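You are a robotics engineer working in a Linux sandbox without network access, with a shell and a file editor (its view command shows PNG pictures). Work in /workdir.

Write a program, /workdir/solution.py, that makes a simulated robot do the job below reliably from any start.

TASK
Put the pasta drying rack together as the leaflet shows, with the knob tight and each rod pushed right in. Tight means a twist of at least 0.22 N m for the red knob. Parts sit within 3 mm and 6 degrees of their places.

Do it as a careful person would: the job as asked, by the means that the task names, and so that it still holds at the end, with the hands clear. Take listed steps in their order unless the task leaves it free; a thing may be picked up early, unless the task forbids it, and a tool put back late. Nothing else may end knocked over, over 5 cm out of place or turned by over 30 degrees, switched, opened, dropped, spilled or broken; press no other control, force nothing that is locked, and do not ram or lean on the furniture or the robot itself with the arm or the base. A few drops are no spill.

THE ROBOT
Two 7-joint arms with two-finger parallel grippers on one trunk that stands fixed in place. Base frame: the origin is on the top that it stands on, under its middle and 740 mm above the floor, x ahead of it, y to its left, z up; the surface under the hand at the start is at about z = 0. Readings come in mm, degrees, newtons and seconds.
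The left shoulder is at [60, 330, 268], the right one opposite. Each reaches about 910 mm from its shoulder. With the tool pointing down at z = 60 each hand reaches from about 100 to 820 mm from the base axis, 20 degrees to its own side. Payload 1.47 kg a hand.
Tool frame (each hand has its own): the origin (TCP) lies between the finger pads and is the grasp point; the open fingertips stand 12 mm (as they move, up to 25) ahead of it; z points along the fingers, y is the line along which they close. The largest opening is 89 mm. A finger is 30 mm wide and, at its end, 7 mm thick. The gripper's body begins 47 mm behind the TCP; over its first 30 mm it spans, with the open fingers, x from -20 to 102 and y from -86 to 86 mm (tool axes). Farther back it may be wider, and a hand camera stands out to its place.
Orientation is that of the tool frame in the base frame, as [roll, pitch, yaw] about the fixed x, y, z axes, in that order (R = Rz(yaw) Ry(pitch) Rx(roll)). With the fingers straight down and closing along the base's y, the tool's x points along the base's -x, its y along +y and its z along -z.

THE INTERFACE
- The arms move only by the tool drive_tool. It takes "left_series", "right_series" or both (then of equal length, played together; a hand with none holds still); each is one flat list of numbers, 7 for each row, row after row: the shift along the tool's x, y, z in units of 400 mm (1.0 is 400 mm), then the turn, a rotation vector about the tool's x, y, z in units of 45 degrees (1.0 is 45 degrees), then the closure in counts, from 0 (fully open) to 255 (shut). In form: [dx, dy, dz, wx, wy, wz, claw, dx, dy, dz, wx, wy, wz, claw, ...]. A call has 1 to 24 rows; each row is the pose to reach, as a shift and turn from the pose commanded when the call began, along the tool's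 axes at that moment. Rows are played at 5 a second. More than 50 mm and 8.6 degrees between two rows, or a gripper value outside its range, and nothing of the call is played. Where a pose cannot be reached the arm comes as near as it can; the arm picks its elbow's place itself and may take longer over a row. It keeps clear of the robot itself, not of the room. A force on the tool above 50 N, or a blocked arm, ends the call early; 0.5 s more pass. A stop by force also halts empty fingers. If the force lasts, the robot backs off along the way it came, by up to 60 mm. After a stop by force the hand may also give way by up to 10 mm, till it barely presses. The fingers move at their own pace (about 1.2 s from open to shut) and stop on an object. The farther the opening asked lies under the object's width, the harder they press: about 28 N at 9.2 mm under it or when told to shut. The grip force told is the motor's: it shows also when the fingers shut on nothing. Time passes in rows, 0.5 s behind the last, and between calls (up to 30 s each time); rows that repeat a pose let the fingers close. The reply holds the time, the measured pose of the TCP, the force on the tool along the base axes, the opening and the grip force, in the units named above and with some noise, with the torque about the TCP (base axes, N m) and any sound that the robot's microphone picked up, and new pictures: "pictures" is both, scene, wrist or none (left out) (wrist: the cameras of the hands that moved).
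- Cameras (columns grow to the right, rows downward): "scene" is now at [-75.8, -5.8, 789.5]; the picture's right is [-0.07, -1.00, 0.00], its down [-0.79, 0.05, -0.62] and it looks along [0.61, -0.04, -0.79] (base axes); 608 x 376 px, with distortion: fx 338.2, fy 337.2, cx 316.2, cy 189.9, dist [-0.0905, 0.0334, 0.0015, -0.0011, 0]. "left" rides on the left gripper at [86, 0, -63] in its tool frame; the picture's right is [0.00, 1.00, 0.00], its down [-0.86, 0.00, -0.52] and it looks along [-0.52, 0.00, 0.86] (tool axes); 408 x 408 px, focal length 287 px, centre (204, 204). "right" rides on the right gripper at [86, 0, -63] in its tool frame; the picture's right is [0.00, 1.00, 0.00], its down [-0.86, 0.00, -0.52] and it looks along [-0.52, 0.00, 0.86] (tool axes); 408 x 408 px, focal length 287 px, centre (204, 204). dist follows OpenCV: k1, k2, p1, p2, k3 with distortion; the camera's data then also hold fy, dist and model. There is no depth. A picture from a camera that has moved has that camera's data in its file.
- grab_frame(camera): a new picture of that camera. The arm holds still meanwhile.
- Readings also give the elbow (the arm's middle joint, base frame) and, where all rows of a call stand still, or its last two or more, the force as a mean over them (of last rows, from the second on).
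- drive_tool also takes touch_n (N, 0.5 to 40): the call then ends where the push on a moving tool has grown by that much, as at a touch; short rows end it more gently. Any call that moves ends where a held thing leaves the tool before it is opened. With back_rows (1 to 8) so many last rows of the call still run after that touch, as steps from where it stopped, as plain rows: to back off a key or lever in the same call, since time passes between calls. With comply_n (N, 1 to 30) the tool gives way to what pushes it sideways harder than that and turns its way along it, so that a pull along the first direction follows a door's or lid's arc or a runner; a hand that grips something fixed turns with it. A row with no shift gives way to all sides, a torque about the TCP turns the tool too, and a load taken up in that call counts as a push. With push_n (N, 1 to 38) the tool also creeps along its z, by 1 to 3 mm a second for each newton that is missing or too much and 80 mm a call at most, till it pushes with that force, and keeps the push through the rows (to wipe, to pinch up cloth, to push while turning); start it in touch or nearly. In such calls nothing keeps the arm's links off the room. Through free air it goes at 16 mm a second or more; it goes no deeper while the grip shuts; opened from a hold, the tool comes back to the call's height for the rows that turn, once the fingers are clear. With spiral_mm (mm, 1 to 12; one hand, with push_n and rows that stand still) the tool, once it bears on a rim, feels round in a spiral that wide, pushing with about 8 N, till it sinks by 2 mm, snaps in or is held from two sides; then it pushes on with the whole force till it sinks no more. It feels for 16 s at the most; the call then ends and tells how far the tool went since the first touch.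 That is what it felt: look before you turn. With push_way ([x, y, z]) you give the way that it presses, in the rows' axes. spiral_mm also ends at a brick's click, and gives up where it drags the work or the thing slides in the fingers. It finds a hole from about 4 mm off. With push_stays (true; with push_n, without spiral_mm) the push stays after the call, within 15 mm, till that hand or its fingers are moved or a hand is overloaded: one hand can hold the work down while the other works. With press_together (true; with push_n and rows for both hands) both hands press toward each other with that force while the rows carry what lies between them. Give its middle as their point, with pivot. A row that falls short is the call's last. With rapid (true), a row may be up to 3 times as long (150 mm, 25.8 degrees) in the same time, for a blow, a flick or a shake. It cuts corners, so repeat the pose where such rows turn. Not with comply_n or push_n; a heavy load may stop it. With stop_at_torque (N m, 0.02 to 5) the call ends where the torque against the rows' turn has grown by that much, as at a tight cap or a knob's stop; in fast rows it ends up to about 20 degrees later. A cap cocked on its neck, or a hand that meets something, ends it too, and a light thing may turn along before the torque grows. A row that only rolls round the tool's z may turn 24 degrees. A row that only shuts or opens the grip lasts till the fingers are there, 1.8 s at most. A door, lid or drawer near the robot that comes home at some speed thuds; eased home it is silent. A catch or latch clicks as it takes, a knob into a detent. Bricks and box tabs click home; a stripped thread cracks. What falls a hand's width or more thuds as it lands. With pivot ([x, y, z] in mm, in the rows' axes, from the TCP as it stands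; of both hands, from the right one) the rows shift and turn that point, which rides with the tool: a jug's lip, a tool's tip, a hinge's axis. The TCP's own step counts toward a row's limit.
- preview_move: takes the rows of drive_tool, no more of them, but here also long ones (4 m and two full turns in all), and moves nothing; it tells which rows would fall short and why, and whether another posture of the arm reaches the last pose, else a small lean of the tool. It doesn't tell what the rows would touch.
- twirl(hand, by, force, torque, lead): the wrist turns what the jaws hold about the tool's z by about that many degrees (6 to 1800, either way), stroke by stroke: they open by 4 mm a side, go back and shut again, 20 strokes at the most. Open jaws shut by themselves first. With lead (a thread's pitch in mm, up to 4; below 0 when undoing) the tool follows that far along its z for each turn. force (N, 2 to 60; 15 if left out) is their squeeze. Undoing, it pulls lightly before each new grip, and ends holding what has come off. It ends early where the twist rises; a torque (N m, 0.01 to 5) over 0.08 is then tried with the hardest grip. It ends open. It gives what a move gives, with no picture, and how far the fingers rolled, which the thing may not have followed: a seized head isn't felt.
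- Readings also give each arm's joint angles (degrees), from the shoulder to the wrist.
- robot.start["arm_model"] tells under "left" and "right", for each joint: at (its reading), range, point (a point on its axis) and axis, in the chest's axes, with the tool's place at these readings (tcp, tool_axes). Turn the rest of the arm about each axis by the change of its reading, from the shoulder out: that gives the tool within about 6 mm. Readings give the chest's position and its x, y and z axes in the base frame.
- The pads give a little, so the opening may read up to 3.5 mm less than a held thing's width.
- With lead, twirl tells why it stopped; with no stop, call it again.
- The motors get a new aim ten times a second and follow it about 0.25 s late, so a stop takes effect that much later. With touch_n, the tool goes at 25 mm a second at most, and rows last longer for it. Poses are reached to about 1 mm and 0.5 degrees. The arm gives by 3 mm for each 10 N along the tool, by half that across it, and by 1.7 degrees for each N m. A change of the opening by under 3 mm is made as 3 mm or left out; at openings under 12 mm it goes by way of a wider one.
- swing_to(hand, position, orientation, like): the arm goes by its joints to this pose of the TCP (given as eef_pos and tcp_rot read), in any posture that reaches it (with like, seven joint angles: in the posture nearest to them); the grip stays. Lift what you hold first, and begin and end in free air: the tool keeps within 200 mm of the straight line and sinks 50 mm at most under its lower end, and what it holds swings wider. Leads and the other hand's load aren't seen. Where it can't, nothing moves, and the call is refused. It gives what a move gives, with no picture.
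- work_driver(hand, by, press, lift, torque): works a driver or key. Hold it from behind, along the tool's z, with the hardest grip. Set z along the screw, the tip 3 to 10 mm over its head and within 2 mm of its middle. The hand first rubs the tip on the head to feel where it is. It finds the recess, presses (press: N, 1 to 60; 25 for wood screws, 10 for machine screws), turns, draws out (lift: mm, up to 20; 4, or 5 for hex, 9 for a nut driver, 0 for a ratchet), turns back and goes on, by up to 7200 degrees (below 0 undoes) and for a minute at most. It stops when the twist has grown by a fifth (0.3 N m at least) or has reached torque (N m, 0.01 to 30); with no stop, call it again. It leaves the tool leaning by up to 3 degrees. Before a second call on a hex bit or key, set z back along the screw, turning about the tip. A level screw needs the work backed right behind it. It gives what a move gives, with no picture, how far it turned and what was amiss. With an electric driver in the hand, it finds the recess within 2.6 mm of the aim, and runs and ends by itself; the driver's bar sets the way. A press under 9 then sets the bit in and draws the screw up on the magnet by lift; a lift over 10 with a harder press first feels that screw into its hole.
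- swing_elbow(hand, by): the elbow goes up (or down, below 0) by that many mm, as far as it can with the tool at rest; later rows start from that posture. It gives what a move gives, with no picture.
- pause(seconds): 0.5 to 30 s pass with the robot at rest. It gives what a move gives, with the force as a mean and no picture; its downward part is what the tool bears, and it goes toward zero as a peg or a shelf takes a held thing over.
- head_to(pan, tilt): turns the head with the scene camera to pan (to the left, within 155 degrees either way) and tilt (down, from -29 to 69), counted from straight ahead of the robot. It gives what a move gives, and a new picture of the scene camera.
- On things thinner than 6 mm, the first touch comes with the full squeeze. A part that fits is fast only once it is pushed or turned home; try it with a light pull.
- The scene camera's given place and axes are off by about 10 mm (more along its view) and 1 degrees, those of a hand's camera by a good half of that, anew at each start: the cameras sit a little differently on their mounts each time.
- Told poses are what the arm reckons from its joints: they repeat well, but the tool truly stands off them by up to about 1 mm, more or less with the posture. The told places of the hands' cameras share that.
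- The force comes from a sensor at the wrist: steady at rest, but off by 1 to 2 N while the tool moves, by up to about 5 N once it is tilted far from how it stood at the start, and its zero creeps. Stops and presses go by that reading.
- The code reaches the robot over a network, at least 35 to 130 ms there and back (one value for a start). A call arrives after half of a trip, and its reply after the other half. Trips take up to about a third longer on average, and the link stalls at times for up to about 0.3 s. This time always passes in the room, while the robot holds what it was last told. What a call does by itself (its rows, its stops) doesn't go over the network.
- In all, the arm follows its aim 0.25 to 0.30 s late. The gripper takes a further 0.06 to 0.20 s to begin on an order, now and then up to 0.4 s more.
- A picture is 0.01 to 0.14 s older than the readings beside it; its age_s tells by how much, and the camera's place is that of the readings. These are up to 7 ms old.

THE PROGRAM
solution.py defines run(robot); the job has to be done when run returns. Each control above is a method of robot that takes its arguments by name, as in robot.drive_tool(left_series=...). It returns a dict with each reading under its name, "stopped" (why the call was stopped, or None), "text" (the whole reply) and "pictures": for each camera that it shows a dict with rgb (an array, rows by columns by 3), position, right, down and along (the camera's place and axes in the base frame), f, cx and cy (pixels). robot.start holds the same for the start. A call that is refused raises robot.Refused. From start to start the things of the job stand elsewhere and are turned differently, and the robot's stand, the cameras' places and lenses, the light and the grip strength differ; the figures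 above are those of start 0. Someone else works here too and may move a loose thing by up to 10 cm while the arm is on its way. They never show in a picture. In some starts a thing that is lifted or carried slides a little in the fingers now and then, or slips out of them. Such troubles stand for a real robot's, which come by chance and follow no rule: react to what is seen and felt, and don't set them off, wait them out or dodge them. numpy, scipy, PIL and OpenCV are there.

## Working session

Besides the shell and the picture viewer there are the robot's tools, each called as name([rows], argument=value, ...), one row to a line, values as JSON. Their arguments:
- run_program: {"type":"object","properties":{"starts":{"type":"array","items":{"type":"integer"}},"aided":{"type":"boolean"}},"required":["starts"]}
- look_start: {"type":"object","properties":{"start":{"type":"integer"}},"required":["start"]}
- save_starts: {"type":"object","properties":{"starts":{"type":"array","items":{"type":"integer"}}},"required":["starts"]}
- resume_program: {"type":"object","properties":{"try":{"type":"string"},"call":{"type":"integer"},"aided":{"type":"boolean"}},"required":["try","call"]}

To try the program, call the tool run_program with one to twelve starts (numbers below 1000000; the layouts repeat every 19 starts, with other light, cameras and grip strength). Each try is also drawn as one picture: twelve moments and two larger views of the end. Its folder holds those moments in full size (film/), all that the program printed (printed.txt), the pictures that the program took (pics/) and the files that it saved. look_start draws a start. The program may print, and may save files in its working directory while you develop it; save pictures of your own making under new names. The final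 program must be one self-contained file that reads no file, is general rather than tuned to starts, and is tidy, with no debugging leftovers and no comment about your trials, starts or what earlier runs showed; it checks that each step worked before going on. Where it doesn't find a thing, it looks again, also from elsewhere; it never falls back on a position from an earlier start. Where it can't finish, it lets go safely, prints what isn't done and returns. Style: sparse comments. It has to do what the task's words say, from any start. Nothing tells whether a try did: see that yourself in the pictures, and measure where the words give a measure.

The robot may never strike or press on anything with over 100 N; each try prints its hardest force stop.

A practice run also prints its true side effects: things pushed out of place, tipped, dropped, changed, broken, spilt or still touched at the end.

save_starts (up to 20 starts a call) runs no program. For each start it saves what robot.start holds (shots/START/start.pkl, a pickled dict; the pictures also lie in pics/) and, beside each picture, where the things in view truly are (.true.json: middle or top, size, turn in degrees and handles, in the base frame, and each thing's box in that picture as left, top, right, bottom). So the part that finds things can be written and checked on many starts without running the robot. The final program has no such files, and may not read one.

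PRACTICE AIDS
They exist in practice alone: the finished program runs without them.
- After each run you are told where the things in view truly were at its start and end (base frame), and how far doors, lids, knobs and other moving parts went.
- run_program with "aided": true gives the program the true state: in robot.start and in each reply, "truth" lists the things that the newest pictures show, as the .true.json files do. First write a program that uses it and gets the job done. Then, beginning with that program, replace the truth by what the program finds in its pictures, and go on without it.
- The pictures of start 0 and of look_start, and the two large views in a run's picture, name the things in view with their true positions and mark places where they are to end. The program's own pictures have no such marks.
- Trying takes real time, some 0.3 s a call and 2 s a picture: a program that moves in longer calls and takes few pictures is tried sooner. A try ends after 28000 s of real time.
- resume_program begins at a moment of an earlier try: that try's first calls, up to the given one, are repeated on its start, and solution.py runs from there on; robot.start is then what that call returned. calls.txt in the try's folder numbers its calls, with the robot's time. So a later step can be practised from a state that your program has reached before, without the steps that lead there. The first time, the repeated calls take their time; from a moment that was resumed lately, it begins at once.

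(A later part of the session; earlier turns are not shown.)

```bash
cd /workdir; awk '/== 3 /,/== 4 /' runs/056_start97/notes.txt | cut -c1-190 | head -80; cat src/j_build.py | sed -n 1,260p
```

```text
[78 v28] == 3 fitting the post t=161 real=440 cpu=66 rss=270
[81 v29] take post: right cost 2.3 w15.2 tilt 35 seen 0.66 [ 0.51 -0.31 -0.98  0.23 -0.29  0.21]
[84 v30]  between the fingers 0.64 [-1.31  0.44  0.25 -0.06  0.78 -0.34]
[87 v31]  width 15.9 in hand 0.62 0.57 [ 0.68  1.73  0.12 -0.75  0.29 -0.08]
[88 v31]  carried to [ 464.  -164.5  100.9]
[94 v31]  watch (180, 240, 30, 180) blur 0.66
[99 v32]  watch (250, 340, 50, 0) blur 0.19
[101 v34]  width 15.9 in hand 0.65 0.61 [ 8.36 -0.45 11.8   0.75  4.44 -0.46]
[101 v34]    0.83/0.83/497: notc 0.84 arch 0.82 post 0.66 [ 0.06 -0.02  0.06 -0.11 -0.22 -0.01] [ 1.66 -0.86  0.05  0.54  0.27 -0.24]
[104 v36]    0.83/0.83/493: notc 0.85 arch 0.82 post 0.66 [ 0.29 -0.13  0.16  0.   -0.02 -0.01] [ 0.74 -0.5   0.26 -0.68  0.13  0.71]
[110 v36]   dab at 2.0 [ 1.06 -0.19  0.  ] [0.8 0.4 0.6] [0. 0. 0.]
[117 v36]   dab at 2.2 [-0.35  0.84 -0.  ] [0.6 0.3 0.2] [0. 0. 0.]
[124 v36]   dab at 1.9 [-0.83 -1.91 -0.  ] [ 0.9 -0.1  0.5] [0. 0. 0.]
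[131 v36]   dab at 2.1 [-0.3   0.28 -0.  ] [0.7 0.5 0.5] [0. 0. 0.]
[138 v36]   dab at 2.1 [-0.02  0.26  0.  ] [0.4 0.6 0.6] [0. 0. 0.]
[145 v36]   dab at 2.1 [-0.74 -0.56 -0.  ] [1.  0.6 0.4] [0. 0. 0.]
[152 v37]  watch (180, 220, 30, 180) blur 0.18
[154 v39]  width 15.9 in hand 0.70 0.65 [-0.5   0.66 -1.18 -0.13 -0.28 -0.11]
[154 v39]    0.83/0.83/516: notc 0.84 arch 0.82 post 0.70 [-0.05 -0.02  0.15  0.01 -0.   -0.01] [-0.27 -0.07  0.32 -0.1   0.01  0.12]
[157 v41]  width 15.9 in hand 0.72 0.66 [-1.67  0.37  0.15 -0.13 -0.24  0.04]
[157 v41]    0.82/0.82/509: notc 0.84 arch 0.80 post 0.71 [ 0.11  0.16 -0.14 -0.02  0.03 -0.01] [-0.31  0.3  -0.35 -0.09 -0.12 -0.01]
[160 v43]    0.81/0.81/522: notc 0.82 arch 0.80 post 0.70 [ 0.01 -0.1   0.19 -0.01 -0.   -0.  ] [-0.24  0.29 -0.04 -0.12 -0.04  0.02]
[163 v45]  width 15.9 in hand 0.74 0.69 [ 0.37 -0.35  0.44  0.22  0.14 -0.08]
[163 v45]    0.82/0.82/507: notc 0.84 arch 0.81 post 0.73 [-0.15  0.14 -0.08  0.04 -0.03  0.03] [-0.13  0.05 -0.41 -0.16 -0.09  0.12]
[166 v45]   dab at -1.1 [0.29 0.01 0.  ] [ 0.4  0.7 -0.3] [0.1 0.  0.1]
[173 v45]   dab at -0.9 [-1.05  0.24 -0.  ] [0.9 0.7 0. ] [0.1 0.  0.1]
[179 v45]   dab at -1.0 [-0.24 -0.85 -0.  ] [ 0.9  1.7 -0.1] [0.1 0.  0.1]
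[183 v45]   dab at -1.1 [0.21 0.79 0.  ] [1.2 0.9 0.2] [0.1 0.  0.1]
[190 v45]   dab at 0.6 [ 2.35 -1.06  0.  ] [ 0.7  0.6 -0.1] [0.1 0.  0.1]
[197 v45]   dab at 0.6 [ 0.83 -1.16 -0.  ] [1.  0.5 0.1] [0.1 0.  0.1]
[204 v46]  watch (250, 340, 50, 0) blur 0.18
[206 v48]  width 15.9 in hand 0.69 0.60 [ 1.54 -0.65 -0.38  0.    0.12  0.15]
[206 v48]    0.84/0.84/506: notc 0.86 arch 0.80 post 0.68 [-0.44 -0.33 -0.   -0.02  0.02  0.07] [ 0.25 -0.37  0.16 -0.    0.06  0.1 ]
[209 v50]    0.83/0.83/501: notc 0.87 arch 0.79 post 0.67 [-0.02 -0.08 -0.03 -0.   -0.01 -0.07] [ 0.03 -0.24  0.17 -0.07  0.03  0.12]
[215 v50]   dab at 2.0 [0.37 1.06 0.  ] [0.8 0.2 0.1] [0.1 0.1 0.1]
[222 v50]   dab at 1.8 [-0.95  0.16 -0.  ] [1.1 0.5 0.3] [0.1 0.1 0.1]
[229 v50]   dab at 2.0 [-0.58 -0.15 -0.  ] [0.4 0.6 0.5] [0.1 0.1 0.1]
[233 v50]   dab at 1.8 [ 0.33 -0.44  0.  ] [0.6 0.8 0.6] [0.1 0.1 0.1]
[237 v50]   dab at 1.9 [0.23 0.17 0.  ] [0.6 0.9 0. ] [0.1 0.1 0.1]
[244 v50]   dab at 1.8 [-0.79 -1.74 -0.  ] [0.3 0.4 0.4] [0.1 0.1 0.1]
[246 v50] MISHAP Failed('the post does not go on') | None | lower_on < fit_part < build
[246 v50] == 3 fitting the post t=372 real=749 cpu=101 rss=270
[251 v52]    0.81/0.81/394: notc 0.82 arch 0.80 [-0.21 -0.03 -0.04  0.   -0.02  0.22]
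[256 v52]  watch (180, 240, 30, 180) blur 0.65
[261 v53]  watch (250, 340, 50, 0) blur 0.19
[263 v55]  width 15.9 in hand 0.70 0.66 [-0.23  1.07 -0.43  0.01 -0.12 -0.35]
[263 v55]    0.84/0.84/525: notc 0.85 arch 0.82 post 0.70 [ 0.29  0.24  0.02  0.02  0.02 -0.16] [ 0.01 -0.82  0.05  0.12  0.01  0.17]
[266 v57]  width 15.9 in hand 0.69 0.64 [ 0.06 -0.63 -0.14 -0.07 -0.02  0.26]
[266 v57]    0.84/0.84/491: notc 0.86 arch 0.82 post 0.68 [ 0.09 -0.01  0.02 -0.02 -0.02 -0.03] [ 0.15 -0.12  0.35 -0.04  0.08  0.04]
[272 v57]   dab at 2.0 [-0.19  0.28 -0.  ] [1.1 0.  0.5] [0. 0. 0.]
[279 v57]   dab at 2.0 [ 0.06 -0.92 -0.  ] [1.1 0.5 0. ] [0. 0. 0.]
[286 v57]   dab at 1.8 [ 0.89 -0.03  0.  ] [ 1.3  0.5 -0.3] [0. 0. 0.]
[292 v57]   dab at 2.1 [-0.81 -0.33 -0.  ] [1.  0.3 0.5] [0. 0. 0.]
[295 v57]   dab at 2.0 [0.19 0.77 0.  ] [0.6 0.3 0.6] [0. 0. 0.]
[302 v57]   dab at 2.1 [-1.41  0.07 -0.  ] [1.1 0.2 0.2] [0. 0. 0.]
[309 v58]  watch (180, 240, 30, 180) blur 0.19
[311 v60]  width 15.9 in hand 0.67 0.63 [-0.31  0.62 -0.73  0.13 -0.2  -0.29]
[311 v60]    0.85/0.85/490: notc 0.86 arch 0.83 post 0.68 [-0.16 -0.18  0.21 -0.01  0.03  0.02] [ 0.23 -0.14  0.52  0.02  0.11  0.04]
[314 v62]  width 15.9 in hand 0.68 0.62 [-2.66  0.14 -0.25 -0.32 -0.44  0.17]
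[314 v62]    0.84/0.84/472: notc 0.86 arch 0.81 post 0.65 [-0.09  0.42 -0.12  0.   -0.01 -0.01] [-0.06  0.87 -0.09 -0.16 -0.02 -0.16]
[317 v64]    0.84/0.84/476: notc 0.86 arch 0.82 post 0.66 [ 0.23 -0.47 -0.07 -0.    0.    0.  ] [ 0.14 -0.18  0.08 -0.16  0.01  0.2 ]
[323 v64]   dab at -1.2 [-0.23  1.07  0.  ] [0.9 0.4 0.8] [0. 0. 0.]
[327 v64]   dab at 0.1 [ 0.23 -0.25 -0.  ] [0.9 0.2 0.6] [0. 0. 0.]
[334 v64]   dab at 0.3 [-1.58 -1.51 -0.  ] [0.9 0.9 0.4] [0. 0. 0.]
[341 v64]   dab at -1.1 [-1.43  0.85 -0.  ] [1.2 0.6 0.6] [0. 0. 0.]
[348 v64]   dab at 0.3 [0.5  0.43 0.  ] [0.5 0.3 0.3] [0. 0. 0.]
[355 v64]   dab at -1.2 [ 0.04 -0.54 -0.  ] [0.9 1.1 0.3] [0. 0. 0.]
[362 v65]  watch (250, 340, 50, 0) blur 0.19
[364 v67]  width 15.9 in hand 0.68 0.63 [ 1.91 -0.56 -0.69  0.55  0.18 -0.22]
[364 v67]    0.82/0.82/482: notc 0.83 arch 0.81 post 0.67 [-0.25  0.18  0.03 -0.   -0.01 -0.04] [ 0.22 -0.06  0.39  0.16  0.08 -0.11]
[367 v69]  width 15.9 in hand 0.65 0.61 [-0.23 -1.21 -0.48  0.05 -0.13  0.36]
[367 v69]    0.83/0.83/478: notc 0.86 arch 0.80 post 0.62 [ 0.01 -0.11  0.14  0.   -0.    0.06] [ 0.59  0.14  1.1   0.12  0.29 -0.16]
[373 v69]   dab at 1.6 [0.57 0.4  0.  ] [1.  0.7 0.2] [0.  0.1 0. ]
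[380 v69]   dab at 1.8 [-1.6   0.05 -0.  ] [1.2 1.1 0.5] [0.  0.1 0. ]
[387 v69]   dab at 1.6 [-0.73 -2.37 -0.  ] [ 1.1  1.5 -0.1] [0.  0.1 0. ]
[394 v69]   dab at 1.7 [ 0.94 -0.4   0.  ] [1.5 0.9 0.2] [0.  0.1 0. ]
[397 v69]   dab at 1.6 [-0.43 -0.46 -0.  ] [1.3 0.7 0.4] [0.  0.1 0. ]
[404 v69]   dab at 1.6 [-0.79  0.4  -0.  ] [1.1 0.5 0.3] [0.  0.1 0. ]
[406 v69] MISHAP Failed('the post does not go on') | None | lower_on < fit_part < build
[406 v69] == 3 fitting the post t=586 real=1144 cpu=150 rss=270
# ---------------------------------------------------------------- the leaflet's steps

# Heights over the seat: where the part is clear of the rack, where its hole or tenon engages, where it is let go
# and up to where it counts as on. The play is how far it may sit off its seat.
Fit = namedtuple('Fit', 'part base seat clear entry drop proud play')
LOOSE, CLAMPED = (0.35, 0.35, 0.3, 0.2, 0.2, 2.5), (0.15, 0.15, 0.15, 0.05, 0.05, 0.5)
STACK = [
    Fit('arched foot', 'notched foot', turn(EZ, 90), 12, 12, 0, 2.5, (0.5, 0.5, 0.2, 0.1, 0.1, 1)),
    Fit('post', 'arched foot', shift(z=1), 23, 23, 0, 2.5, (0.4, 0.4, 0.3, 0.4, 0.4, 1.5)),
    Fit('pale hub', 'post', shift(z=160), 107.5, 91.3, 12, 2.5, LOOSE),
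    Fit('collar', 'post', shift(z=198), 69.5, 53.3, 2, 2.5, LOOSE),
    Fit('dark hub', 'post', shift(z=214), 53.5, 37.3, 0, 2.5, LOOSE),
    Fit('washer', 'post', shift(z=252), 15.5, 15.5, 3.5, 2.5, LOOSE),
    Fit('knob', 'post', shift(z=254.5), 13, 13, 5, 9.5, (0.3, 0.3, 4, 0.5, 0.5, 3))]
# Where the rods belong, opposite ones in turn.
BORES = [(hub, turn(EZ, first + 90 * k) @ shift(HUB_R - BORE_DEPTH + ROD_HALF, 0, BORE_Z) @ turn(EY, 90))
         for hub, first in FIRST_BORE.items() for k in (0, 2, 1, 3)]
# A rod has play in its bore: it droops, and may stand askew or proud.
PIVOT = shift(z=-65)
DROOP = PIVOT @ turn(EY, 2.1) @ inv(PIVOT)
NEAR_BORE, IN_BORE = (1.5, 1.5, 3, 2.5, 1, 0.01), (0.4, 0.3, 3, 1.0, 0.5, 0.01)
PROUD, ASKEW = 1.7, 0.7
# The knob is spun down till it takes the first twist; a last turn goes on to the second, or till the fingers slip.
TWIST, FIRM = 0.3, 0.45


def off_seat(rod):
    """How far a rod's middle stands from its seat: down, sideways and out."""
    return (inv(rod.seat) @ rod.place)[:3, 3]


class Builder(Handler):
    """Puts the rack together."""

    def __init__(self, robot):
        super().__init__(robot)
        self.done, self.filled = set(), {}

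    def either_arm(self, part):
        return [(arm, part) for arm in self.arms.values()]

    def choose_site(self):
        """Where on the table the crossed feet have most room, near the middle of both arms' reach."""
        foot = self.parts['notched foot']
        things = [b for b in self.bodies if b is not foot and b not in self.trays]
        points = np.concatenate([apply(b.T, b.shape.skin) for b in things])
        tree = cKDTree(points[points[:, 2] < 60, :2])
        rim = np.array([(x, y, 0) for x in np.linspace(-110, 110, 9) for y in (-22, 0, 22)])
        rim = np.r_[rim, apply(turn(EZ, 90), rim)]
        centres = apply(self.leaflet.T, [(x, y, 0) for x in range(160, 280, 6) for y in range(-240, 240, 3)]) * [1, 1, 0]
        best = []
        for yaw in range(0, 90, 3):
            points = centres[:, None] + apply(turn(EZ, yaw), rim)
            free = tree.query(points[..., :2], distance_upper_bound=60)[0] - 15
            for tray in self.trays:
                free = np.minimum(free, (np.abs(apply(inv(tray.T), points)[..., :2]) - TRAY_HALF).max(-1))
            cost = 8 * np.exp(-free.min(1) / 6) + np.linalg.norm(centres - (475, 30, 0), axis=1) / 60
            best.append((cost.min(), upright(*centres[cost.argmin()], yaw)))
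        note('site', min(best, key=lambda b: b[0])[1][:2, 3], heading(min(best, key=lambda b: b[0])[1][:3, 0]), min(b[0] for b in best))  #DEV
        return min(best, key=lambda b: b[0])[1]

    def set_foot(self):
        foot, site = self.parts['notched foot'], self.choose_site()
        places = [site @ spin for spin in spins(4)]
        arm = self.take(self.either_arm(foot), places, 45 * EZ)
        self.put_down(arm, places)
        foot.T = upright(*foot.T[:2, 3], 0, heading(foot.T[:3, 0]))
        score = locate([self.look(arm.hand)], foot, (2, 2, 0.5, 0.05, 0.05, 2), self.bodies, tries=600)
        note(f' foot {score:.2f}', foot.T[:3, 3])  #DEV
        if score < 0.5:
            raise self.lose(foot)
        foot.seat, foot.play = np.eye(4), (1.5, 1.5, 0.3, 0.05, 0.05, 1)

    def sits(self, step):
        part = self.parts[step.part]
        off = inv(self.parts[step.base].T @ step.seat) @ part.T
        return not part.hand and np.hypot(*off[:2, 3]) < 2.5 and abs(off[2, 3]) < step.proud and lean(off) < 4

    def lower_on(self, step):
        """Sets a part on its base from above."""
        part, base = self.parts[step.part], self.parts[step.base]
        seats = [step.seat @ twin for twin in part.twins]
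        arm = self.take(self.either_arm(part), [shift(z=step.drop) @ base.T @ s for s in seats], (step.clear + 40 - step.drop) * EZ)
        k, track = self.bring(arm, [base.T @ s for s in seats], (step.clear + 40, step.clear + 6, step.drop))

        def lifted(height):
            return shift(z=height) @ base.T @ seats[k] @ turn(EZ, twist)

        def height():
            return (part.at(self.tools) - lifted(0))[2, 3]

        def sinks():
            for _ in range(3):
                arm.slide((step.drop - 1.5 - height()) * EZ, 2.5, touch_n=4)
                note(' down', bool(self.state['stopped']), gap(part.at(self.tools), lifted(0)), arm.force)  #DEV
                if height() < step.drop + 5.5:
                    return True
            if height() < step.entry - 20:
                return True
            arm.slide((step.clear + 6 - height()) * EZ, 5)
            return False

        mouth, aide, earlier = apply(base.T @ step.seat, (0, 0, step.entry + 5)), arm.other, []
        blur = self.watch(aide, mouth, track)
        for twist in (0, 2.5, -2.5):
            if twist or blur > 0.35:
                earlier = [self.look(aide.hand)]
                self.watch(aide, mouth, track, also=[aide.T])
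            self.line_up(arm, lambda: lifted(step.clear + 6), earlier)
            if self.feel_in(arm, lifted(step.entry), (0, 0, 0), min(6, step.entry - step.drop - 4.5), 0.6, 3, 6) and sinks():
                break
        else:
            raise Failed(f'the {part.name} does not go on')
        arm.let_go()
        if step.part != 'knob':
            part.T = lifted(0)
        if self.measure(self.both(arm), {part: (1, 1, 3, 2, 2, 3)})[part].share < 0.36:
            raise self.lose(part)

    def fit_part(self, number):
        step = STACK[number]
        part, base = self.parts[step.part], self.parts[step.base]
        part.aim = base, step.seat, step.clear
        if not self.sits(step):
            self.lower_on(step)
        note(' off', gap(inv(base.T @ step.seat) @ part.T, np.eye(4)))  #DEV
        if not self.sits(step):
            raise self.lose(part)
        part.mount(base, min((step.seat @ twin for twin in part.twins), key=lambda s: apart(base.T @ s, part.T)[1]))
        part.play = step.play

    def tighten(self):
        """One hand holds the pale hub while the other screws the knob down."""
        knob, post = self.parts['knob'], self.parts['post']
        arm = min(self.arms.values(), key=lambda a: a.distance(knob) + 100 * (a.hand == 'left'))

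        def tools():
            return [post.T @ shift(z=knob.place[2, 3]) @ pinch((0, 0, 20), yaw, 0, 9, 34, 46).T for yaw in range(0, 360, 20)]

        arm.open_to(56)
        options = arm.postures([[T @ shift(z=-HOVER), T] for T in tools()], np.zeros(18), arm.room(skip=self.rack, other=[]), 5, 0.3)
        options.sort(key=lambda option: option[0] + abs(option[2][0][6]) / 40)
        k, _, helps = self.team_up(arm, options, SIDE_HOLDS, [g.cost for g in SIDE_HOLDS], [self.parts['pale hub']], range(0, 360, 30))
        self.take_hold(arm.other, helps, SIDE_HOLDS, self.look(arm.hand))
        self.measure(self.both(arm))
        if arm.drive(tools()[k], 5, touch_n=4):
            arm.let_go()
            raise Failed('the knob could not be gripped')
        arm.settle(tools()[k], EZ)
        arm.open_to(46)
        for _ in range(8):
            stopped = self.call('twirl', hand=arm.hand, by=900, force=15, torque=TWIST, lead=1.0)['stopped'] or ''
            note(' twirl', stopped, self.state.get('fingers rolled'), f'{(arm.T - tools()[k])[2, 3]:.1f}', arm.width, arm.force)  #DEV
            if 'rose to the torque' in stopped:
                arm.open_to(0)
                arm.drive(arm.T @ turn(EZ, 66), turn_step=3, stop_at_torque=FIRM)
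                note(' firm', self.state['stopped'], arm.read('ft_torque'), arm.read('finger_force'))  #DEV
                break
        arm.let_go()
        views, knob.place = self.both(arm), knob.seat
        locate(views, knob, knob.play, self.bodies)
        self.measure(views)
        note(' knob', gap(knob.place, knob.seat))  #DEV
        arm.other.let_go(-HOVER * arm.other.T[:3, 2])
        if 'rose to the torque' not in stopped or (knob.place - knob.seat)[2, 3] > 3:
            raise Failed('the knob does not get tight')
        knob.play = LOOSE

    def fix_stack(self):
        """Measures how the hubs ended up turned. The tight knob now keeps all that is on the post in place."""
        views = self.find_rack()
        for name in FIRST_BORE:
            locate(views, self.parts[name], (0.3, 0.3, 0.3, 0.2, 0.2, 4), self.bodies, [(0.5, 0.1)] * len(views), 300)
            note(f' {name}', gap(self.parts[name].place, self.parts[name].seat))  #DEV
        self.measure(views)
        for part in self.rack[2:]:
            part.seat = part.place
        for part in self.rack[3:]:
            part.play = CLAMPED

    def rod_choices(self):
        """The arm that is nearer to the rods leaves the other those it can reach. Either may take one that has fallen."""
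        loose = [rod for rod in self.rods if rod.seat is None]
        far = max(self.arms.values(), key=lambda a: a.distance(loose[0]))
        loose.sort(key=far.distance)
        fallen = [choice for rod in loose if rod.origin is not None for choice in self.either_arm(rod)]
        return list(dict.fromkeys([(far, loose[0]), (far.other, loose[-1]), *fallen]))

    def insert(self, hub, bore):
        """One hand holds the rack by its top while the other slides a rod into the bore."""
        post, seats, out = self.parts['post'], [bore @ spin for spin in spins(12)], (hub.T @ bore)[:3, 2]
        arm = self.take(self.rod_choices(), [hub.T @ s for s in seats], 55 * out)
        rod, aide, mouth = arm.load, arm.other, apply(hub.T @ bore, (0, 0, -50))
        rod.aim = hub, bore @ DROOP, BORE_DEPTH - 6
        tools = [hub.T @ s @ inv(rod.T) for s in seats]
        routes = [[shift(*55 * out) @ T, shift(*28 * out) @ T, T, T @ shift(z=-50)] for T in tools]
        options = arm.postures(routes, [1.5 * (1 + T[2, 2]) for T in tools], arm.room(gripper_balls(24, 10), other=[]), 5, 0.3)
        if not options:
            raise self.put_back(arm)
        costs = [g.cost for g in TOP_HOLDS] + 2 * np.log(self.blurs(aide, [post.T @ g.T for g in TOP_HOLDS], options[0][2], mouth, out))
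        k, track, helps = self.team_up(arm, options, TOP_HOLDS, costs, [*self.rack, *self.filled.values(), rod])
        self.watch(aide, mouth, track, out, [post.T @ TOP_HOLDS[helps[0][1]].T])
        views = self.both(arm)
        self.check_load(arm, views)
        self.measure(views, {rod: IN_HAND})
        self.take_hold(aide, helps, TOP_HOLDS, views[1])

        def drawn(length):
            return hub.T @ seats[k] @ shift(z=length)

        def proud():
            return (inv(drawn(0)) @ rod.at(self.tools))[2, 3]

        def sinks():
            for push in (4, 8, 12):
                stopped = arm.slide(-(max(proud(), 0) + 9) * out, 1.4, touch_n=push)
                felt = proud()  #DEV
                self.measure(self.both(arm), {rod: IN_HAND})
                note(f' in {bool(stopped)} felt {felt:.1f}', apply(inv(drawn(0)) @ rod.at(self.tools), (0, 0, -ROD_HALF)) + ROD_HALF * EZ, arm.force)  #DEV
                if stopped and proud() < 2:
                    return True
            if proud() < BORE_DEPTH / 3:
                return True
            arm.slide((BORE_DEPTH + 10 - proud()) * out, 5)
            return False

        for _ in range(3):
            self.line_up(arm, lambda: drawn(BORE_DEPTH + 7), views[1:])
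            if self.feel_in(arm, drawn(BORE_DEPTH), (0, 0, -ROD_HALF), 12, 1.3, 6, 3) and sinks():
                break
        else:
            raise Failed('a rod does not go in')
        place = bore @ DROOP @ shift(z=max(proud(), 0))
        arm.drive(hub.T @ bore @ DROOP @ inv(hub.T @ bore) @ arm.T, 1.5, touch_n=3)
        note(' drooped', bool(self.state['stopped']), arm.force)  #DEV
        arm.let_go()
        rod.T = hub.T @ place
        score = locate(self.both(arm), rod, (2, 2, 1.5, 1, 1, 1.5), self.bodies, [(1, 0.15)] * 2, 600)
        note(f' rod {score:.2f}')  #DEV
        aide.let_go()
        if score < 0.4:
            raise self.lose(rod)
        return rod

    def fit_rod(self, number):
        hub, bore = self.parts[BORES[number][0]], BORES[number][1]
        tips = {rod: apply(inv(hub.T @ bore) @ rod.T, (0, 0, -ROD_HALF)) + ROD_HALF * EZ for rod in self.rods if not rod.hand}
        rod = next((r for r, tip in tips.items() if np.hypot(*tip[:2]) < 4 and abs(tip[2]) < BORE_DEPTH - 4), None) or self.insert(hub, bore)
        rod.mount(hub, bore @ DROOP, PIVOT)
        note(' sits', gap(inv(bore) @ rod.place, np.eye(4)))  #DEV
        self.filled[number] = rod

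    def pressing(self, rod):
        """The way out along a rod, the slant of the push, and tool poses with the edge of the shut fingers at its end.

        Pushed straight, a drooping rod wedges; so the push also carries its end towards the bore's axis."""
        bore, end = rod.base.T @ rod.seat @ inv(DROOP), apply(rod.T, ROD_HALF * EZ)
        out = unit(bore[:3, 2] * [1, 1, 0])
        slant = out + np.cross(out, np.cross(end - bore[:3, 3], out)) / 12
        poses = [shift(*end) @ turn(out, roll) @ grip(15 * out, heading(out) + side, 0, 14, 0, 0).T
```

```bash
cd /workdir; cat src/i_handle.py; awk '/== 3 /,/== 4 /' runs/056_start97/notes.txt | cut -c1-190 | tail -n +81; grep -n "def foot_shape" -A32 src/b_shapes.py; grep -n "def post_shape" -A14 src/b_shapes.py
```

```text
# ---------------------------------------------------------------- taking and placing

HOVER = 65.0
IN_HAND, SLID, SWUNG = (1.5, 0.5, 1.5, 1.0, 2.5, 1.5), (5, 0.7, 5, 1.5, 9, 2), (10, 1, 10, 2.5, 10, 2.5)
RACK_DOUBT = (2.5, 2.5, 0.8, 0.3, 0.3, 2)
Way = namedtuple('Way', 'cost grasp track lying')


def trust_first(views):
    """Slacks that let the other views stand off the first, since each arm is a little off its told pose."""
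    return [(0.25, 0.08)] + [(1.0, 0.15)] * (len(views) - 1)


class Handler(Survey):
    """Takes parts, carries them and feels them into their places."""

    @property
    def rack(self):
        """The mounted parts but for the rods, each after its base."""
        return [part for part in self.parts.values() if part.seat is not None and part not in self.rods]

    def reach_costs(self, arm, part, grasps, seats, away):
        """For each grasp, the least cost of holding the part at one of the seats and away from it."""
        tools = [seat @ g.T for g in grasps for seat in seats]
        room = arm.room(gripper_balls(grasps[0].width + 8, grasps[0].width), [part], [])
        costs = np.full(len(grasps), np.inf)
        for cost, k, _ in arm.postures([[shift(*away) @ T, T] for T in tools], np.zeros(len(tools)), room, 1.0, 0)[::-1]:
            costs[k // len(seats)] = cost
        return costs

    def ways_to_take(self, arm, part, seats, away):
        """The ways of taking the part so that it can be brought to a seat, best first."""
        ways = []
        for kind in dict.fromkeys((g.opening, g.width) for g in part.grasps):
            picks = [(g, part.T @ flip) for g in part.grasps for flip in part.flips]
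            picks = [(g, T) for g, T in picks if (g.opening, g.width) == kind and (T @ g.T)[2, 2] < -0.3]
            if not picks or (ways and self.dither < 3):
                continue
            routes = [[T @ g.T @ shift(z=-HOVER), T @ g.T, shift(z=40) @ T @ g.T] for g, T in picks]
            options = arm.postures(routes, [g.cost for g, _ in picks], arm.room(gripper_balls(*kind), [part], []), 1.0, 0.5)
            numbers = list(dict.fromkeys(k for _, k, _ in options))[:40]
            if numbers:
                later = dict(zip(numbers, self.reach_costs(arm, part, [picks[k][0] for k in numbers], seats, away)))
                ways += [Way(cost + later[k], picks[k][0], track, picks[k][1]) for cost, k, track in options if later.get(k, np.inf) < np.inf]
        return sorted(ways, key=lambda way: way.cost)

    def take(self, choices, seats, away):
        """Picks up a part by the best of the choices (arm, part), a fallen part first. Returns the arm."""
        for arm in self.arms.values():
            if arm.load:
                return arm
        plans = [(arm, part, self.ways_to_take(arm, part, seats, away)) for arm, part in choices]
        plans = [plan for plan in plans if plan[2]]
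        if not plans:
            raise Failed(f'the {choices[0][1].name} cannot be reached')
        arm, part, ways = min(plans, key=lambda p: (p[1].origin is None, p[2][0].cost + p[0].distance(p[1]) / 100))
        arm.open_to(ways[0].grasp.opening)
        way = arm.follow(ways, alone=True)
        grasp, part.T = way.grasp, way.lying
        if grasp.opening != ways[0].grasp.opening:
            arm.open_to(grasp.opening)
        score = locate([self.look(arm.hand)], part, (1.5, 1.5, 0.6, 1, 1, 2), self.bodies, tries=600)
        note(f'take {part.name}: {arm.hand} cost {way.cost:.1f} w{grasp.width} tilt {180 - lean(arm.T):.0f} seen {score:.2f}', gap(part.T, way.lying))  #DEV
        if score < self.enough:
            raise self.lose(part)
        goal = part.T @ grasp.T
        arm.drive(goal @ shift(z=-45))
        blocked = arm.drive(goal, 5, touch_n=5) and apart(arm.T, goal)[0] > 2.5
        if blocked or not self.still_there(arm, part):
            note('touched on the way', blocked, gap(arm.T, goal))  #DEV
            arm.drive(goal @ shift(z=-HOVER))
            raise self.lose(part)
        if grasp.grazing:
            arm.slide(-5 * EZ, 1, touch_n=3)
            note(' grazed', bool(self.state['stopped']), gap(arm.T, goal), arm.force)  #DEV
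            if arm.force[2] > 10:
                arm.slide(2.5 * EZ)
        arm.open_to(0)
        part.origin, part.T, part.hand, part.held_width = part.T, inv(arm.T) @ part.T, arm.hand, grasp.width
        arm.check_hold()
        arm.slide(40 * EZ, 10)
        if self.see_load(arm, [self.look(arm.hand)]) < self.enough - 0.05:
            arm.slide(-40 * EZ, 5, touch_n=4)
            arm.let_go()
            raise self.lose(part)
        if self.rack:
            self.carry_in(arm)
        return arm

    def carry_in(self, arm):
        """Carries the load to the rack's side before it is raised, which keeps it from the table's edge."""
        part, axes = arm.load, self.leaflet.T[:3, :3]
        x, y, _ = (apply(part.at(self.tools), part.shape.middle) - self.rack[0].T[:3, 3]) @ axes
        arm.slide_clear([axes @ (-max(x, 0), np.sign(y) * (130 + part.shape.radius) - y, rise) for rise in (15, 40, 70)])
        note(' carried to', arm.T[:3, 3])  #DEV

    def still_there(self, arm, part):
        """Whether the part lies between the open fingers as planned."""
        planned = part.T
        score = locate([self.look(arm.hand)], part, (1.2, 1.2, 0.6, 1, 1, 1.5), self.bodies, tries=400)
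        note(f' between the fingers {score:.2f}', gap(part.T, planned))  #DEV
        return score > self.enough - 0.05 and apart(part.T, planned)[0] < 5

    def see_load(self, arm, views):
        """Finds the held part in the fingers, where it may have slid. Returns the share of its edges found."""
        part, before, found = arm.load, arm.load.T, []
        for doubt, tries, toll in ((IN_HAND, 1000, 0), (SLID, 5000, 0.05)):
            part.T = before
            found.append((locate(views, part, doubt, self.bodies, trust_first(views), tries) - toll, part.T))
        score, part.T = max(*found, (self.enough - 0.14, before), key=lambda f: f[0])
        note(f' width {arm.width} in hand {found[0][0]:.2f} {found[1][0]:.2f}', gap(part.T, before))  #DEV
        return score

    def check_load(self, arm, views):
        """Finds the held part in the fingers. If it has all but slipped out, or cannot be seen, it is put back."""
        part, before = arm.load, arm.load.T
        score = self.see_load(arm, views)
        if score > self.enough:
            return
        near, pads = part.T, shift(z=finger_tip(arm.width) - 9)
        found = [(max(score + 0.1, self.enough), near)]
        for angle in range(-90, 91, 30):
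            for length in range(-75, 76, 30) if part.slender else [0]:
                part.T = pads @ turn(EY, angle) @ inv(pads) @ before @ shift(z=length)
                found.append((locate(views, part, SWUNG, self.bodies, trust_first(views), 1500), part.T))
        part.T = max(found, key=lambda f: f[0])[1]
        note(' wide', np.sort([f[0] for f in found[1:]])[::-1][:6], gap(part.T, before))  #DEV
        if score < self.enough - 0.12 or not np.allclose(part.T, near):
            raise self.put_back(arm)

    def bring(self, arm, seats, heights):
        """Carries the part to above the lowest seat that suits the arm. Returns that seat's number and the postures."""
        routes = [[shift(z=z) @ seat @ inv(arm.load.T) for z in heights] for seat in seats]
        room = arm.room(gripper_balls(arm.width + 8, arm.width), other=[])
        options = arm.postures(routes, [apply(seat, arm.load.shape.middle)[2] / 5 for seat in seats], room, -1.0)
        return arm.follow(options, alone=True)[1:]

    def put_down(self, arm, places):
        part = arm.load
        place = places[self.bring(arm, places, (45, 3))[0]]
        self.see_load(arm, [self.look(arm.hand)])
        if not arm.drive(shift(z=12) @ place @ inv(part.T), 6, touch_n=5):
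            arm.slide(-18 * EZ, 2, touch_n=3)
        note(' put down', gap(part.at(self.tools), place))  #DEV
        arm.let_go()

    def put_back(self, arm):
        """Lays the load down where it came from, aslant if need be, to be taken afresh. Gives the exception that says so."""
        part = arm.load
        if arm.other.claw == 255:
            arm.other.let_go()
        lying = [part.origin @ flip @ turn(EY, tilt) for tilt in (0, 20, -20, 40, -40) for flip in part.flips]
        bottoms = [apply(T, part.shape.skin)[:, 2].min() for T in lying]
        lying = [shift(z=bottoms[0] - bottom + lift) @ T for T, bottom in zip(lying, bottoms) for lift in (0, 15, 35)]
        self.put_down(arm, [T @ twin for T in lying for twin in part.twins])
        return self.lose(part)

    def blurs(self, arm, poses, track, spot, axis, also=()):
        """For each pose of this arm: how unsure the offset of the other hand's load from the axis would be left.

        The pictures from that pose, from the poses in `also` and from the other hand count."""
        holder, across = arm.other, np.eye(3) - np.outer(axis, axis)
        groups = [holder.load], [b for b in self.rack if np.linalg.norm(apply(b.T, b.shape.middle) - spot) < b.shape.radius + 50]
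        tools = {**self.tools, holder.hand: holder.chain.tcp(track[1])[0]}

        def sharpness(hand, T):
            sight = Sight(HAND_LENS, T @ HAND_CAMERA, hand, {**tools, hand: T}, *self.screens(hand, {**tools, hand: T}, False))
            return np.array([sum(sight.sharpness(b, self.bodies, spot) for b in group) for group in groups])

        known = sharpness(holder.hand, tools[holder.hand]) + sum(sharpness(arm.hand, T) for T in also) + 0.2 * np.eye(3)
        return [np.trace(across @ np.linalg.inv(known + sharpness(arm.hand, T)).sum(0)) for T in poses]

    def watch(self, arm, spot, track, axis=EZ, also=()):
        """Brings this arm's camera to where it best shows the other's load at the spot. Returns the blur left."""
        slants = [(tilt, roll) for tilt in (12, 30, 50, 70) for roll in (0, 180)] + [(85, 0)]
        ways = [(distance, azimuth, *slant) for distance in (180, 250) for azimuth in range(0, 360, 20) for slant in slants]
        poses = [gaze(spot, *way) for way in ways]
        arm.open_to(OPEN)
        options = arm.postures([[T] for T in poses], np.zeros(len(ways)), arm.room(other=track), 10, 0.3)[:300]
        numbers = list({option[1] for option in options})
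        blur = dict(zip(numbers, self.blurs(arm, [poses[k] for k in numbers], track, spot, axis, also)))
        k = arm.follow(sorted(options, key=lambda option: option[0] + 4 * np.log(blur[option[1]])))[1]
        note(f' watch {ways[k]} blur {np.sqrt(blur[k]):.2f}')  #DEV
        return np.sqrt(blur[k])

    def both(self, arm):
        return [self.look(arm.hand), self.look(arm.other.hand)]

    def measure(self, views, extra=None):
        """Fits the rack, and any extra bodies (body: doubt), to the views. Returns the supports.

        The fit starts once from the told cameras and once from where each view by itself shows the rack."""
        foot, results, slacks = self.rack[0], [], trust_first(views)
        doubts = {**{part: part.play for part in self.rack}, **(extra or {})}
        rack = {part: doubt for part, doubt in doubts.items() if part.seat is not None}
        before = {b: b.T for b in doubts}  #DEV
        places, level = {part: part.place for part in rack}, {foot: upright(*foot.T[:3, 3], heading(foot.T[:3, 0]))}
        moves = [foot.T @ inv(hunt([view], foot, RACK_DOUBT, self.bodies, 1500, 1, self.rack[1:])[0]) for view in views]
        for cameras in ([view.camera for view in views], [move @ view.camera for move, view in zip(moves, views)]):
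            for part, place in places.items():
                part.place = place
            shares, visible = np.array(list(fit(views, rack, self.bodies, slacks, (4, 3), level, starts=cameras).values())).T
            results.append((shares @ visible / max(visible.sum(), 1), cameras, {part: part.place for part in rack}))
        score, cameras, places = max(results, key=lambda result: result[0])
        for part, place in places.items():
            part.place = place
        found = fit(views, doubts, self.bodies, slacks, (4, 3, 2), level, starts=cameras)
        note(f'   {"/".join(f"{r[0]:.2f}" for r in results)}/{visible.sum():.0f}:', ' '.join(f'{b.name[:4]} {found[b].share:.2f}' for b in doubts), *[gap(b.T, before[b]) for b in (self.rack[-1], *(extra or ()))][:3])  #DEV
        if score <= 0.42:
            raise Failed('the rack is not where it was')
        return found

    def line_up(self, arm, goal, earlier=()):
        """Brings the held part to the pose that `goal` gives for the rack as last seen, looking again after each move."""
        part, score = arm.load, 0
        for _ in range(5):
            views = [*self.both(arm), *earlier]
            if support(views, part, self.bodies).share < max(score - 0.15, 0.3) or not score:
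                self.check_load(arm, views)
            score = self.measure(views, {part: IN_HAND})[part].share
            if apart(goal(), part.at(self.tools))[0] < 1.8:
                break
            arm.drive(goal() @ inv(part.T), 10)

    def feel_in(self, arm, mouth, point, depth, fit_within, push, dabs):
        """Dabs the held part round the pose where it begins to engage, along its z, till it sinks in by the depth."""
        goal, out, steady = mouth @ inv(arm.load.T), mouth[:3, 2], arm.other.T
        point = apply(arm.load.T, point)
        places = np.mgrid[-3:3.1:0.2, -3:3.1:0.2].reshape(2, -1).T @ mouth[:3, :2].T
        belief = 1 / (1 + (places ** 2).sum(1) / 1.5) ** 2
        near = np.exp(-((places[:, None] - places) ** 2).sum(2) / 0.4)
        scale = fit_within / 0.6
        for _ in range(dabs):
            arm.settle(shift(*(scale * places[(near @ belief).argmax()] + 3 * out)) @ goal, out, point, fit_within / 2)
            aim = apply(arm.T, point) - apply(goal, point)
            if not arm.slide(-(3 + depth) * out, 1.4, touch_n=push):
                return True
            reached = (apply(arm.T, point) - apply(goal, point)) @ out
            note(f'  dab at {reached:.1f}', np.cross(out, np.cross(aim, out)), arm.force, gap(arm.other.T, steady)[:3])  #DEV
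            if reached < -1.2 - depth / 4:
                return True
            belief *= 1 - 0.9 * np.exp(-(np.cross(places - aim / scale, out) ** 2).sum(1) ** 2 / 0.2)
            arm.slide(max(4 - reached, 4) * out)
            if apart(arm.other.T, steady)[0] > 1:
                arm.other.drive(steady)
        arm.slide(15 * out, 10)
        return False

    def team_up(self, arm, options, holds, costs, skip, sweeps=(0,)):
        """The arm goes to its best option that leaves the other a hold on the rack while its wrist rolls by the sweeps.

        Returns the option's number and postures, and the other arm's options."""
        aide, post, plans = arm.other, self.parts['post'], []
        routes = [[post.T @ g.T @ shift(z=-HOVER), post.T @ g.T] for g in holds]
        tool = gripper_balls(holds[0].opening, holds[0].width)
        for cost, k, track in options:
            if len(plans) < 8 and sum(plan[1] == k for plan in plans) < 2:
                taken = [q + sweep * np.eye(7)[6] for q in track for sweep in sweeps]
                helps = aide.postures(routes, costs, aide.room(tool, skip, taken), 5, 0.3)
                if helps:
                    plans.append((cost + helps[0][0], k, track, helps))
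        return arm.follow(sorted(plans, key=lambda plan: plan[0]), alone=True)[1:]

    def take_hold(self, arm, options, holds, earlier):
        """Grips the rack by one of the holds. The earlier view helps to find it."""
        post = self.parts['post']
        arm.open_to(holds[0].opening)
        hold = holds[arm.follow(options)[1]]
        note(' team', arm.other.T[:3, 2], 'aide', arm.T[:3, 2], f'{heading(arm.T[:3, 0]):.0f}')  #DEV
        self.measure([self.look(arm.hand), earlier])
        stopped = arm.drive(post.T @ hold.T, 5, touch_n=4)
        if not stopped:
            arm.settle(post.T @ hold.T, -arm.T[:3, 2], within=0.5)
            arm.open_to(0)
        note(' hold', stopped, arm.width, arm.force)  #DEV
        if stopped or abs(arm.width - hold.width) > 4:
            arm.let_go()
            raise Failed('the rack could not be held')

    # -------- after a mishap

    def view_rack(self):
        free = [arm for arm in self.arms.values() if not arm.load]
        spot, views = apply(self.rack[0].T, (0, 0, 150 if len(self.rack) > 2 else 20)), []
        for arm, aside in zip(free * 2, (50, 50 if len(free) > 1 else 125)):
            views += self.look_at(arm, spot, 320, around(self.ahead - arm.chain.side * aside), (55, 40, 70))
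        return views

    def find_rack(self):
        """Looks at the rack from two sides, and searches for it if it has moved. Returns the views."""
        foot, old, views = self.rack[0], self.rack[0].T, self.view_rack()
        try:
            self.measure(views)
        except Failed:
            foot.T = old
            self.find_again(foot)
            foot.T = min((foot.T @ spin for spin in spins(4)), key=lambda T: apart(T, old)[1])
            views = self.view_rack()
            self.measure(views)
        return views

    def find_part(self, part, views):
        """Looks for a lost part in or over the seat that it was meant for, and on the table."""
        last, best = part.T, (0.45, None)
        if part.aim and np.linalg.norm((last - part.aim[0].T @ part.aim[1])[:3, 3]) < part.aim[2] + 70:
            base, seat, run = part.aim
            for z in np.arange(0, run + 4, 8):
                part.T = base.T @ seat @ shift(z=z)
                score = locate(views, part, (2, 2, 3, 3, 3, 3 if part in self.rods else 25), self.bodies, [(1, 0.15)] * len(views), 2000)
                best = max(best, (score, part.T), key=lambda b: b[0])
            note(f'{part.name} on the rack {best[0]:.2f}', *([] if best[1] is None else [gap(best[1], base.T @ seat)]))  #DEV
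        if best[0] < 0.68:
            try:
                part.T = last
                return self.find_again(part)
            except Failed:
                if best[1] is None:
                    raise
        part.T = best[1]
        self.add(part)

    def recover(self):
        for arm in self.arms.values():
            if not arm.load and arm.claw == 255:
                arm.let_go()
        views = self.find_rack() if self.rack else []
        for part in self.parts.values():
            if part not in self.bodies:
                self.find_part(part, views)
[411 v71]    0.82/0.82/414: notc 0.83 arch 0.81 [-0.18  0.38 -0.14  0.   -0.    0.14]
[416 v71]  watch (180, 280, 30, 180) blur 0.66
[422 v72]  watch (180, 0, 70, 0) blur 0.18
[424 v74]  width 15.9 in hand 0.65 0.60 [-2.54  0.33 -0.88 -0.13 -0.56 -0.06]
[424 v74]    0.82/0.82/478: notc 0.82 arch 0.83 post 0.64 [-0.05 -0.5   0.09  0.02  0.1  -0.13] [-0.56  0.69  0.23 -0.46 -0.07  0.13]
[427 v76]    0.81/0.81/461: notc 0.79 arch 0.82 post 0.65 [ 0.02  0.03 -0.06 -0.01  0.01 -0.05] [-0.45  0.94 -0.99 -0.28 -0.27 -0.06]
[434 v76]  down True [-1.04  0.39  0.28 -0.01  0.25 -0.15] [1.1 0.7 0.4]
[438 v78]    0.76/0.77/247: notc 0.73 arch 0.79 post 0.73 [-0.37  0.14  0.16 -0.02 -0.05  0.06] [-1.1   0.5   0.6   0.16  0.06  0.05]
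[438 v78]  off [  0.25  -0.78   0.44  -0.2   -0.13 -90.01]
[438 v78] == 4 fitting the pale hub t=641 real=1222 cpu=164 rss=270
131:def foot_shape(notch_up):
132-    s = Shape()
133-    notch = [(23, 24), (23, 12), (-23, 12), (-23, 24)] if notch_up else []
134-    arch = [] if notch_up else [(-23, 0), (-23, 12), (23, 12), (23, 0)]
135-    side = [(-110, 0), *arch, (110, 0), (110, 14), (85, 24), *notch, (-85, 24), (-110, 14)]
136-    for (x0, z0), (x1, z1) in zip(np.roll(side, 1, 0), side):
137-        for y in (-22, 22):
138-            s.line((x0, y, z0), (x1, y, z1), 0.3 if z0 == z1 == 0 else 1.0, 6)
139-        s.line((x1, -22, z1), (x1, 22, z1), 0.3 if z1 == 0 or abs(x1) == 85 else 1.0, 5)
140-    s.square(8.22, 12 if notch_up else 24)
141-    for k in (1, -1):
142-        s.prism([(23 * k, 0), (110 * k, 0), (110 * k, 14), (85 * k, 24), (23 * k, 24)], -22, 22)
143-    s.box((-25, 25), (-22, 22), (0, 12) if notch_up else (12, 24))
144-    return s.done()
145-
146-
147-def post_shape():
148-    s = Shape()
149-    for z0, z1, end in ((0, POST_SEAT, 0), (POST_SHOULDER, SHAFT_TOP, SHAFT_TOP)):
150-        for x, y in ((1, 1), (-1, 1), (-1, -1), (1, -1)):
151-            s.line((7.6 * x, 7.6 * y, z0), (7.6 * x, 7.6 * y, z1))
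152-        s.square(7.6, end)
153-    s.box((-7.6, 7.6), (-7.6, 7.6), (0, SHAFT_TOP))
154-    s.ring(16, shift(z=POST_SEAT))
155-    s.ring(16, shift(z=POST_SHOULDER))
156-    s.drum(16, POST_SEAT, POST_SEAT + 9)
157-    s.drum(16, POST_SEAT + 8, POST_SEAT + 18, 0, 13)
158-    s.drum(13.1, POST_SEAT + 17, POST_SHOULDER - 17)
159-    s.drum(13, POST_SHOULDER - 18, POST_SHOULDER - 8, 0, 16)
160-    s.drum(16, POST_SHOULDER - 9, POST_SHOULDER)
161-    s.drum(3.5, SHAFT_TOP - 1, STUD_TOP - 1)
162-    s.ring(2.6, shift(z=STUD_TOP), 0.5, 12)
163-    return s.done()
147:def post_shape():
148-    s = Shape()
149-    for z0, z1, end in ((0, POST_SEAT, 0), (POST_SHOULDER, SHAFT_TOP, SHAFT_TOP)):
150-        for x, y in ((1, 1), (-1, 1), (-1, -1), (1, -1)):
151-            s.line((7.6 * x, 7.6 * y, z0), (7.6 * x, 7.6 * y, z1))
152-        s.square(7.6, end)
153-    s.box((-7.6, 7.6), (-7.6, 7.6), (0, SHAFT_TOP))
154-    s.ring(16, shift(z=POST_SEAT))
155-    s.ring(16, shift(z=POST_SHOULDER))
156-    s.drum(16, POST_SEAT, POST_SEAT + 9)
157-    s.drum(16, POST_SEAT + 8, POST_SEAT + 18, 0, 13)
158-    s.drum(13.1, POST_SEAT + 17, POST_SHOULDER - 17)
159-    s.drum(13, POST_SHOULDER - 18, POST_SHOULDER - 8, 0, 16)
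160-    s.drum(16, POST_SHOULDER - 9, POST_SHOULDER)
161-    s.drum(3.5, SHAFT_TOP - 1, STUD_TOP - 1)
```

```bash
cd /workdir/dev; cat show.py; OMP_NUM_THREADS=1 SC=1.6 python3 show.py 056_start97 3 35 36 45 75 76 31
```

```text
"""show.py run cols n1 n2 ... : recorded views with the believed bodies painted on"""
from lib import *
d = sys.argv[1]; d = d if d.startswith('/') else glob.glob(f'/workdir/runs/{d}')[0]
cols = int(sys.argv[2]); ns = [int(a) for a in sys.argv[3:]]
cell, vs = load(d, ns)
parts = {p.name: p for p in make_parts()}
ims = []
for v in sorted(vs, key=lambda v: ns.index(v.number)):
    bs = []
    for name, T, hand in v.rec['bodies']:
        if name in parts:
            b = Body(name, parts[name].shape, T); b.hand = hand; bs.append(b)
    im = paint(v, bs if not os.environ.get('RAW') else [], bs, sc=float(os.environ.get('SC', 1.5)))
    cv2.putText(im, f'v{v.number} {v.hand}', (5, 18), 0, 0.6, (0, 0, 255), 2); ims.append(im)
    if os.environ.get('TR'):
        for t in v.rec['state'].get('truth', []):
            if os.environ['TR'] in t['name']: print(v.number, t['name'], t['centre'], t.get('turn'), {k: x for k, x in t.items() if k not in ('name', 'centre', 'turn', 'box', 'size')})
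mosaic(ims, cols)
```

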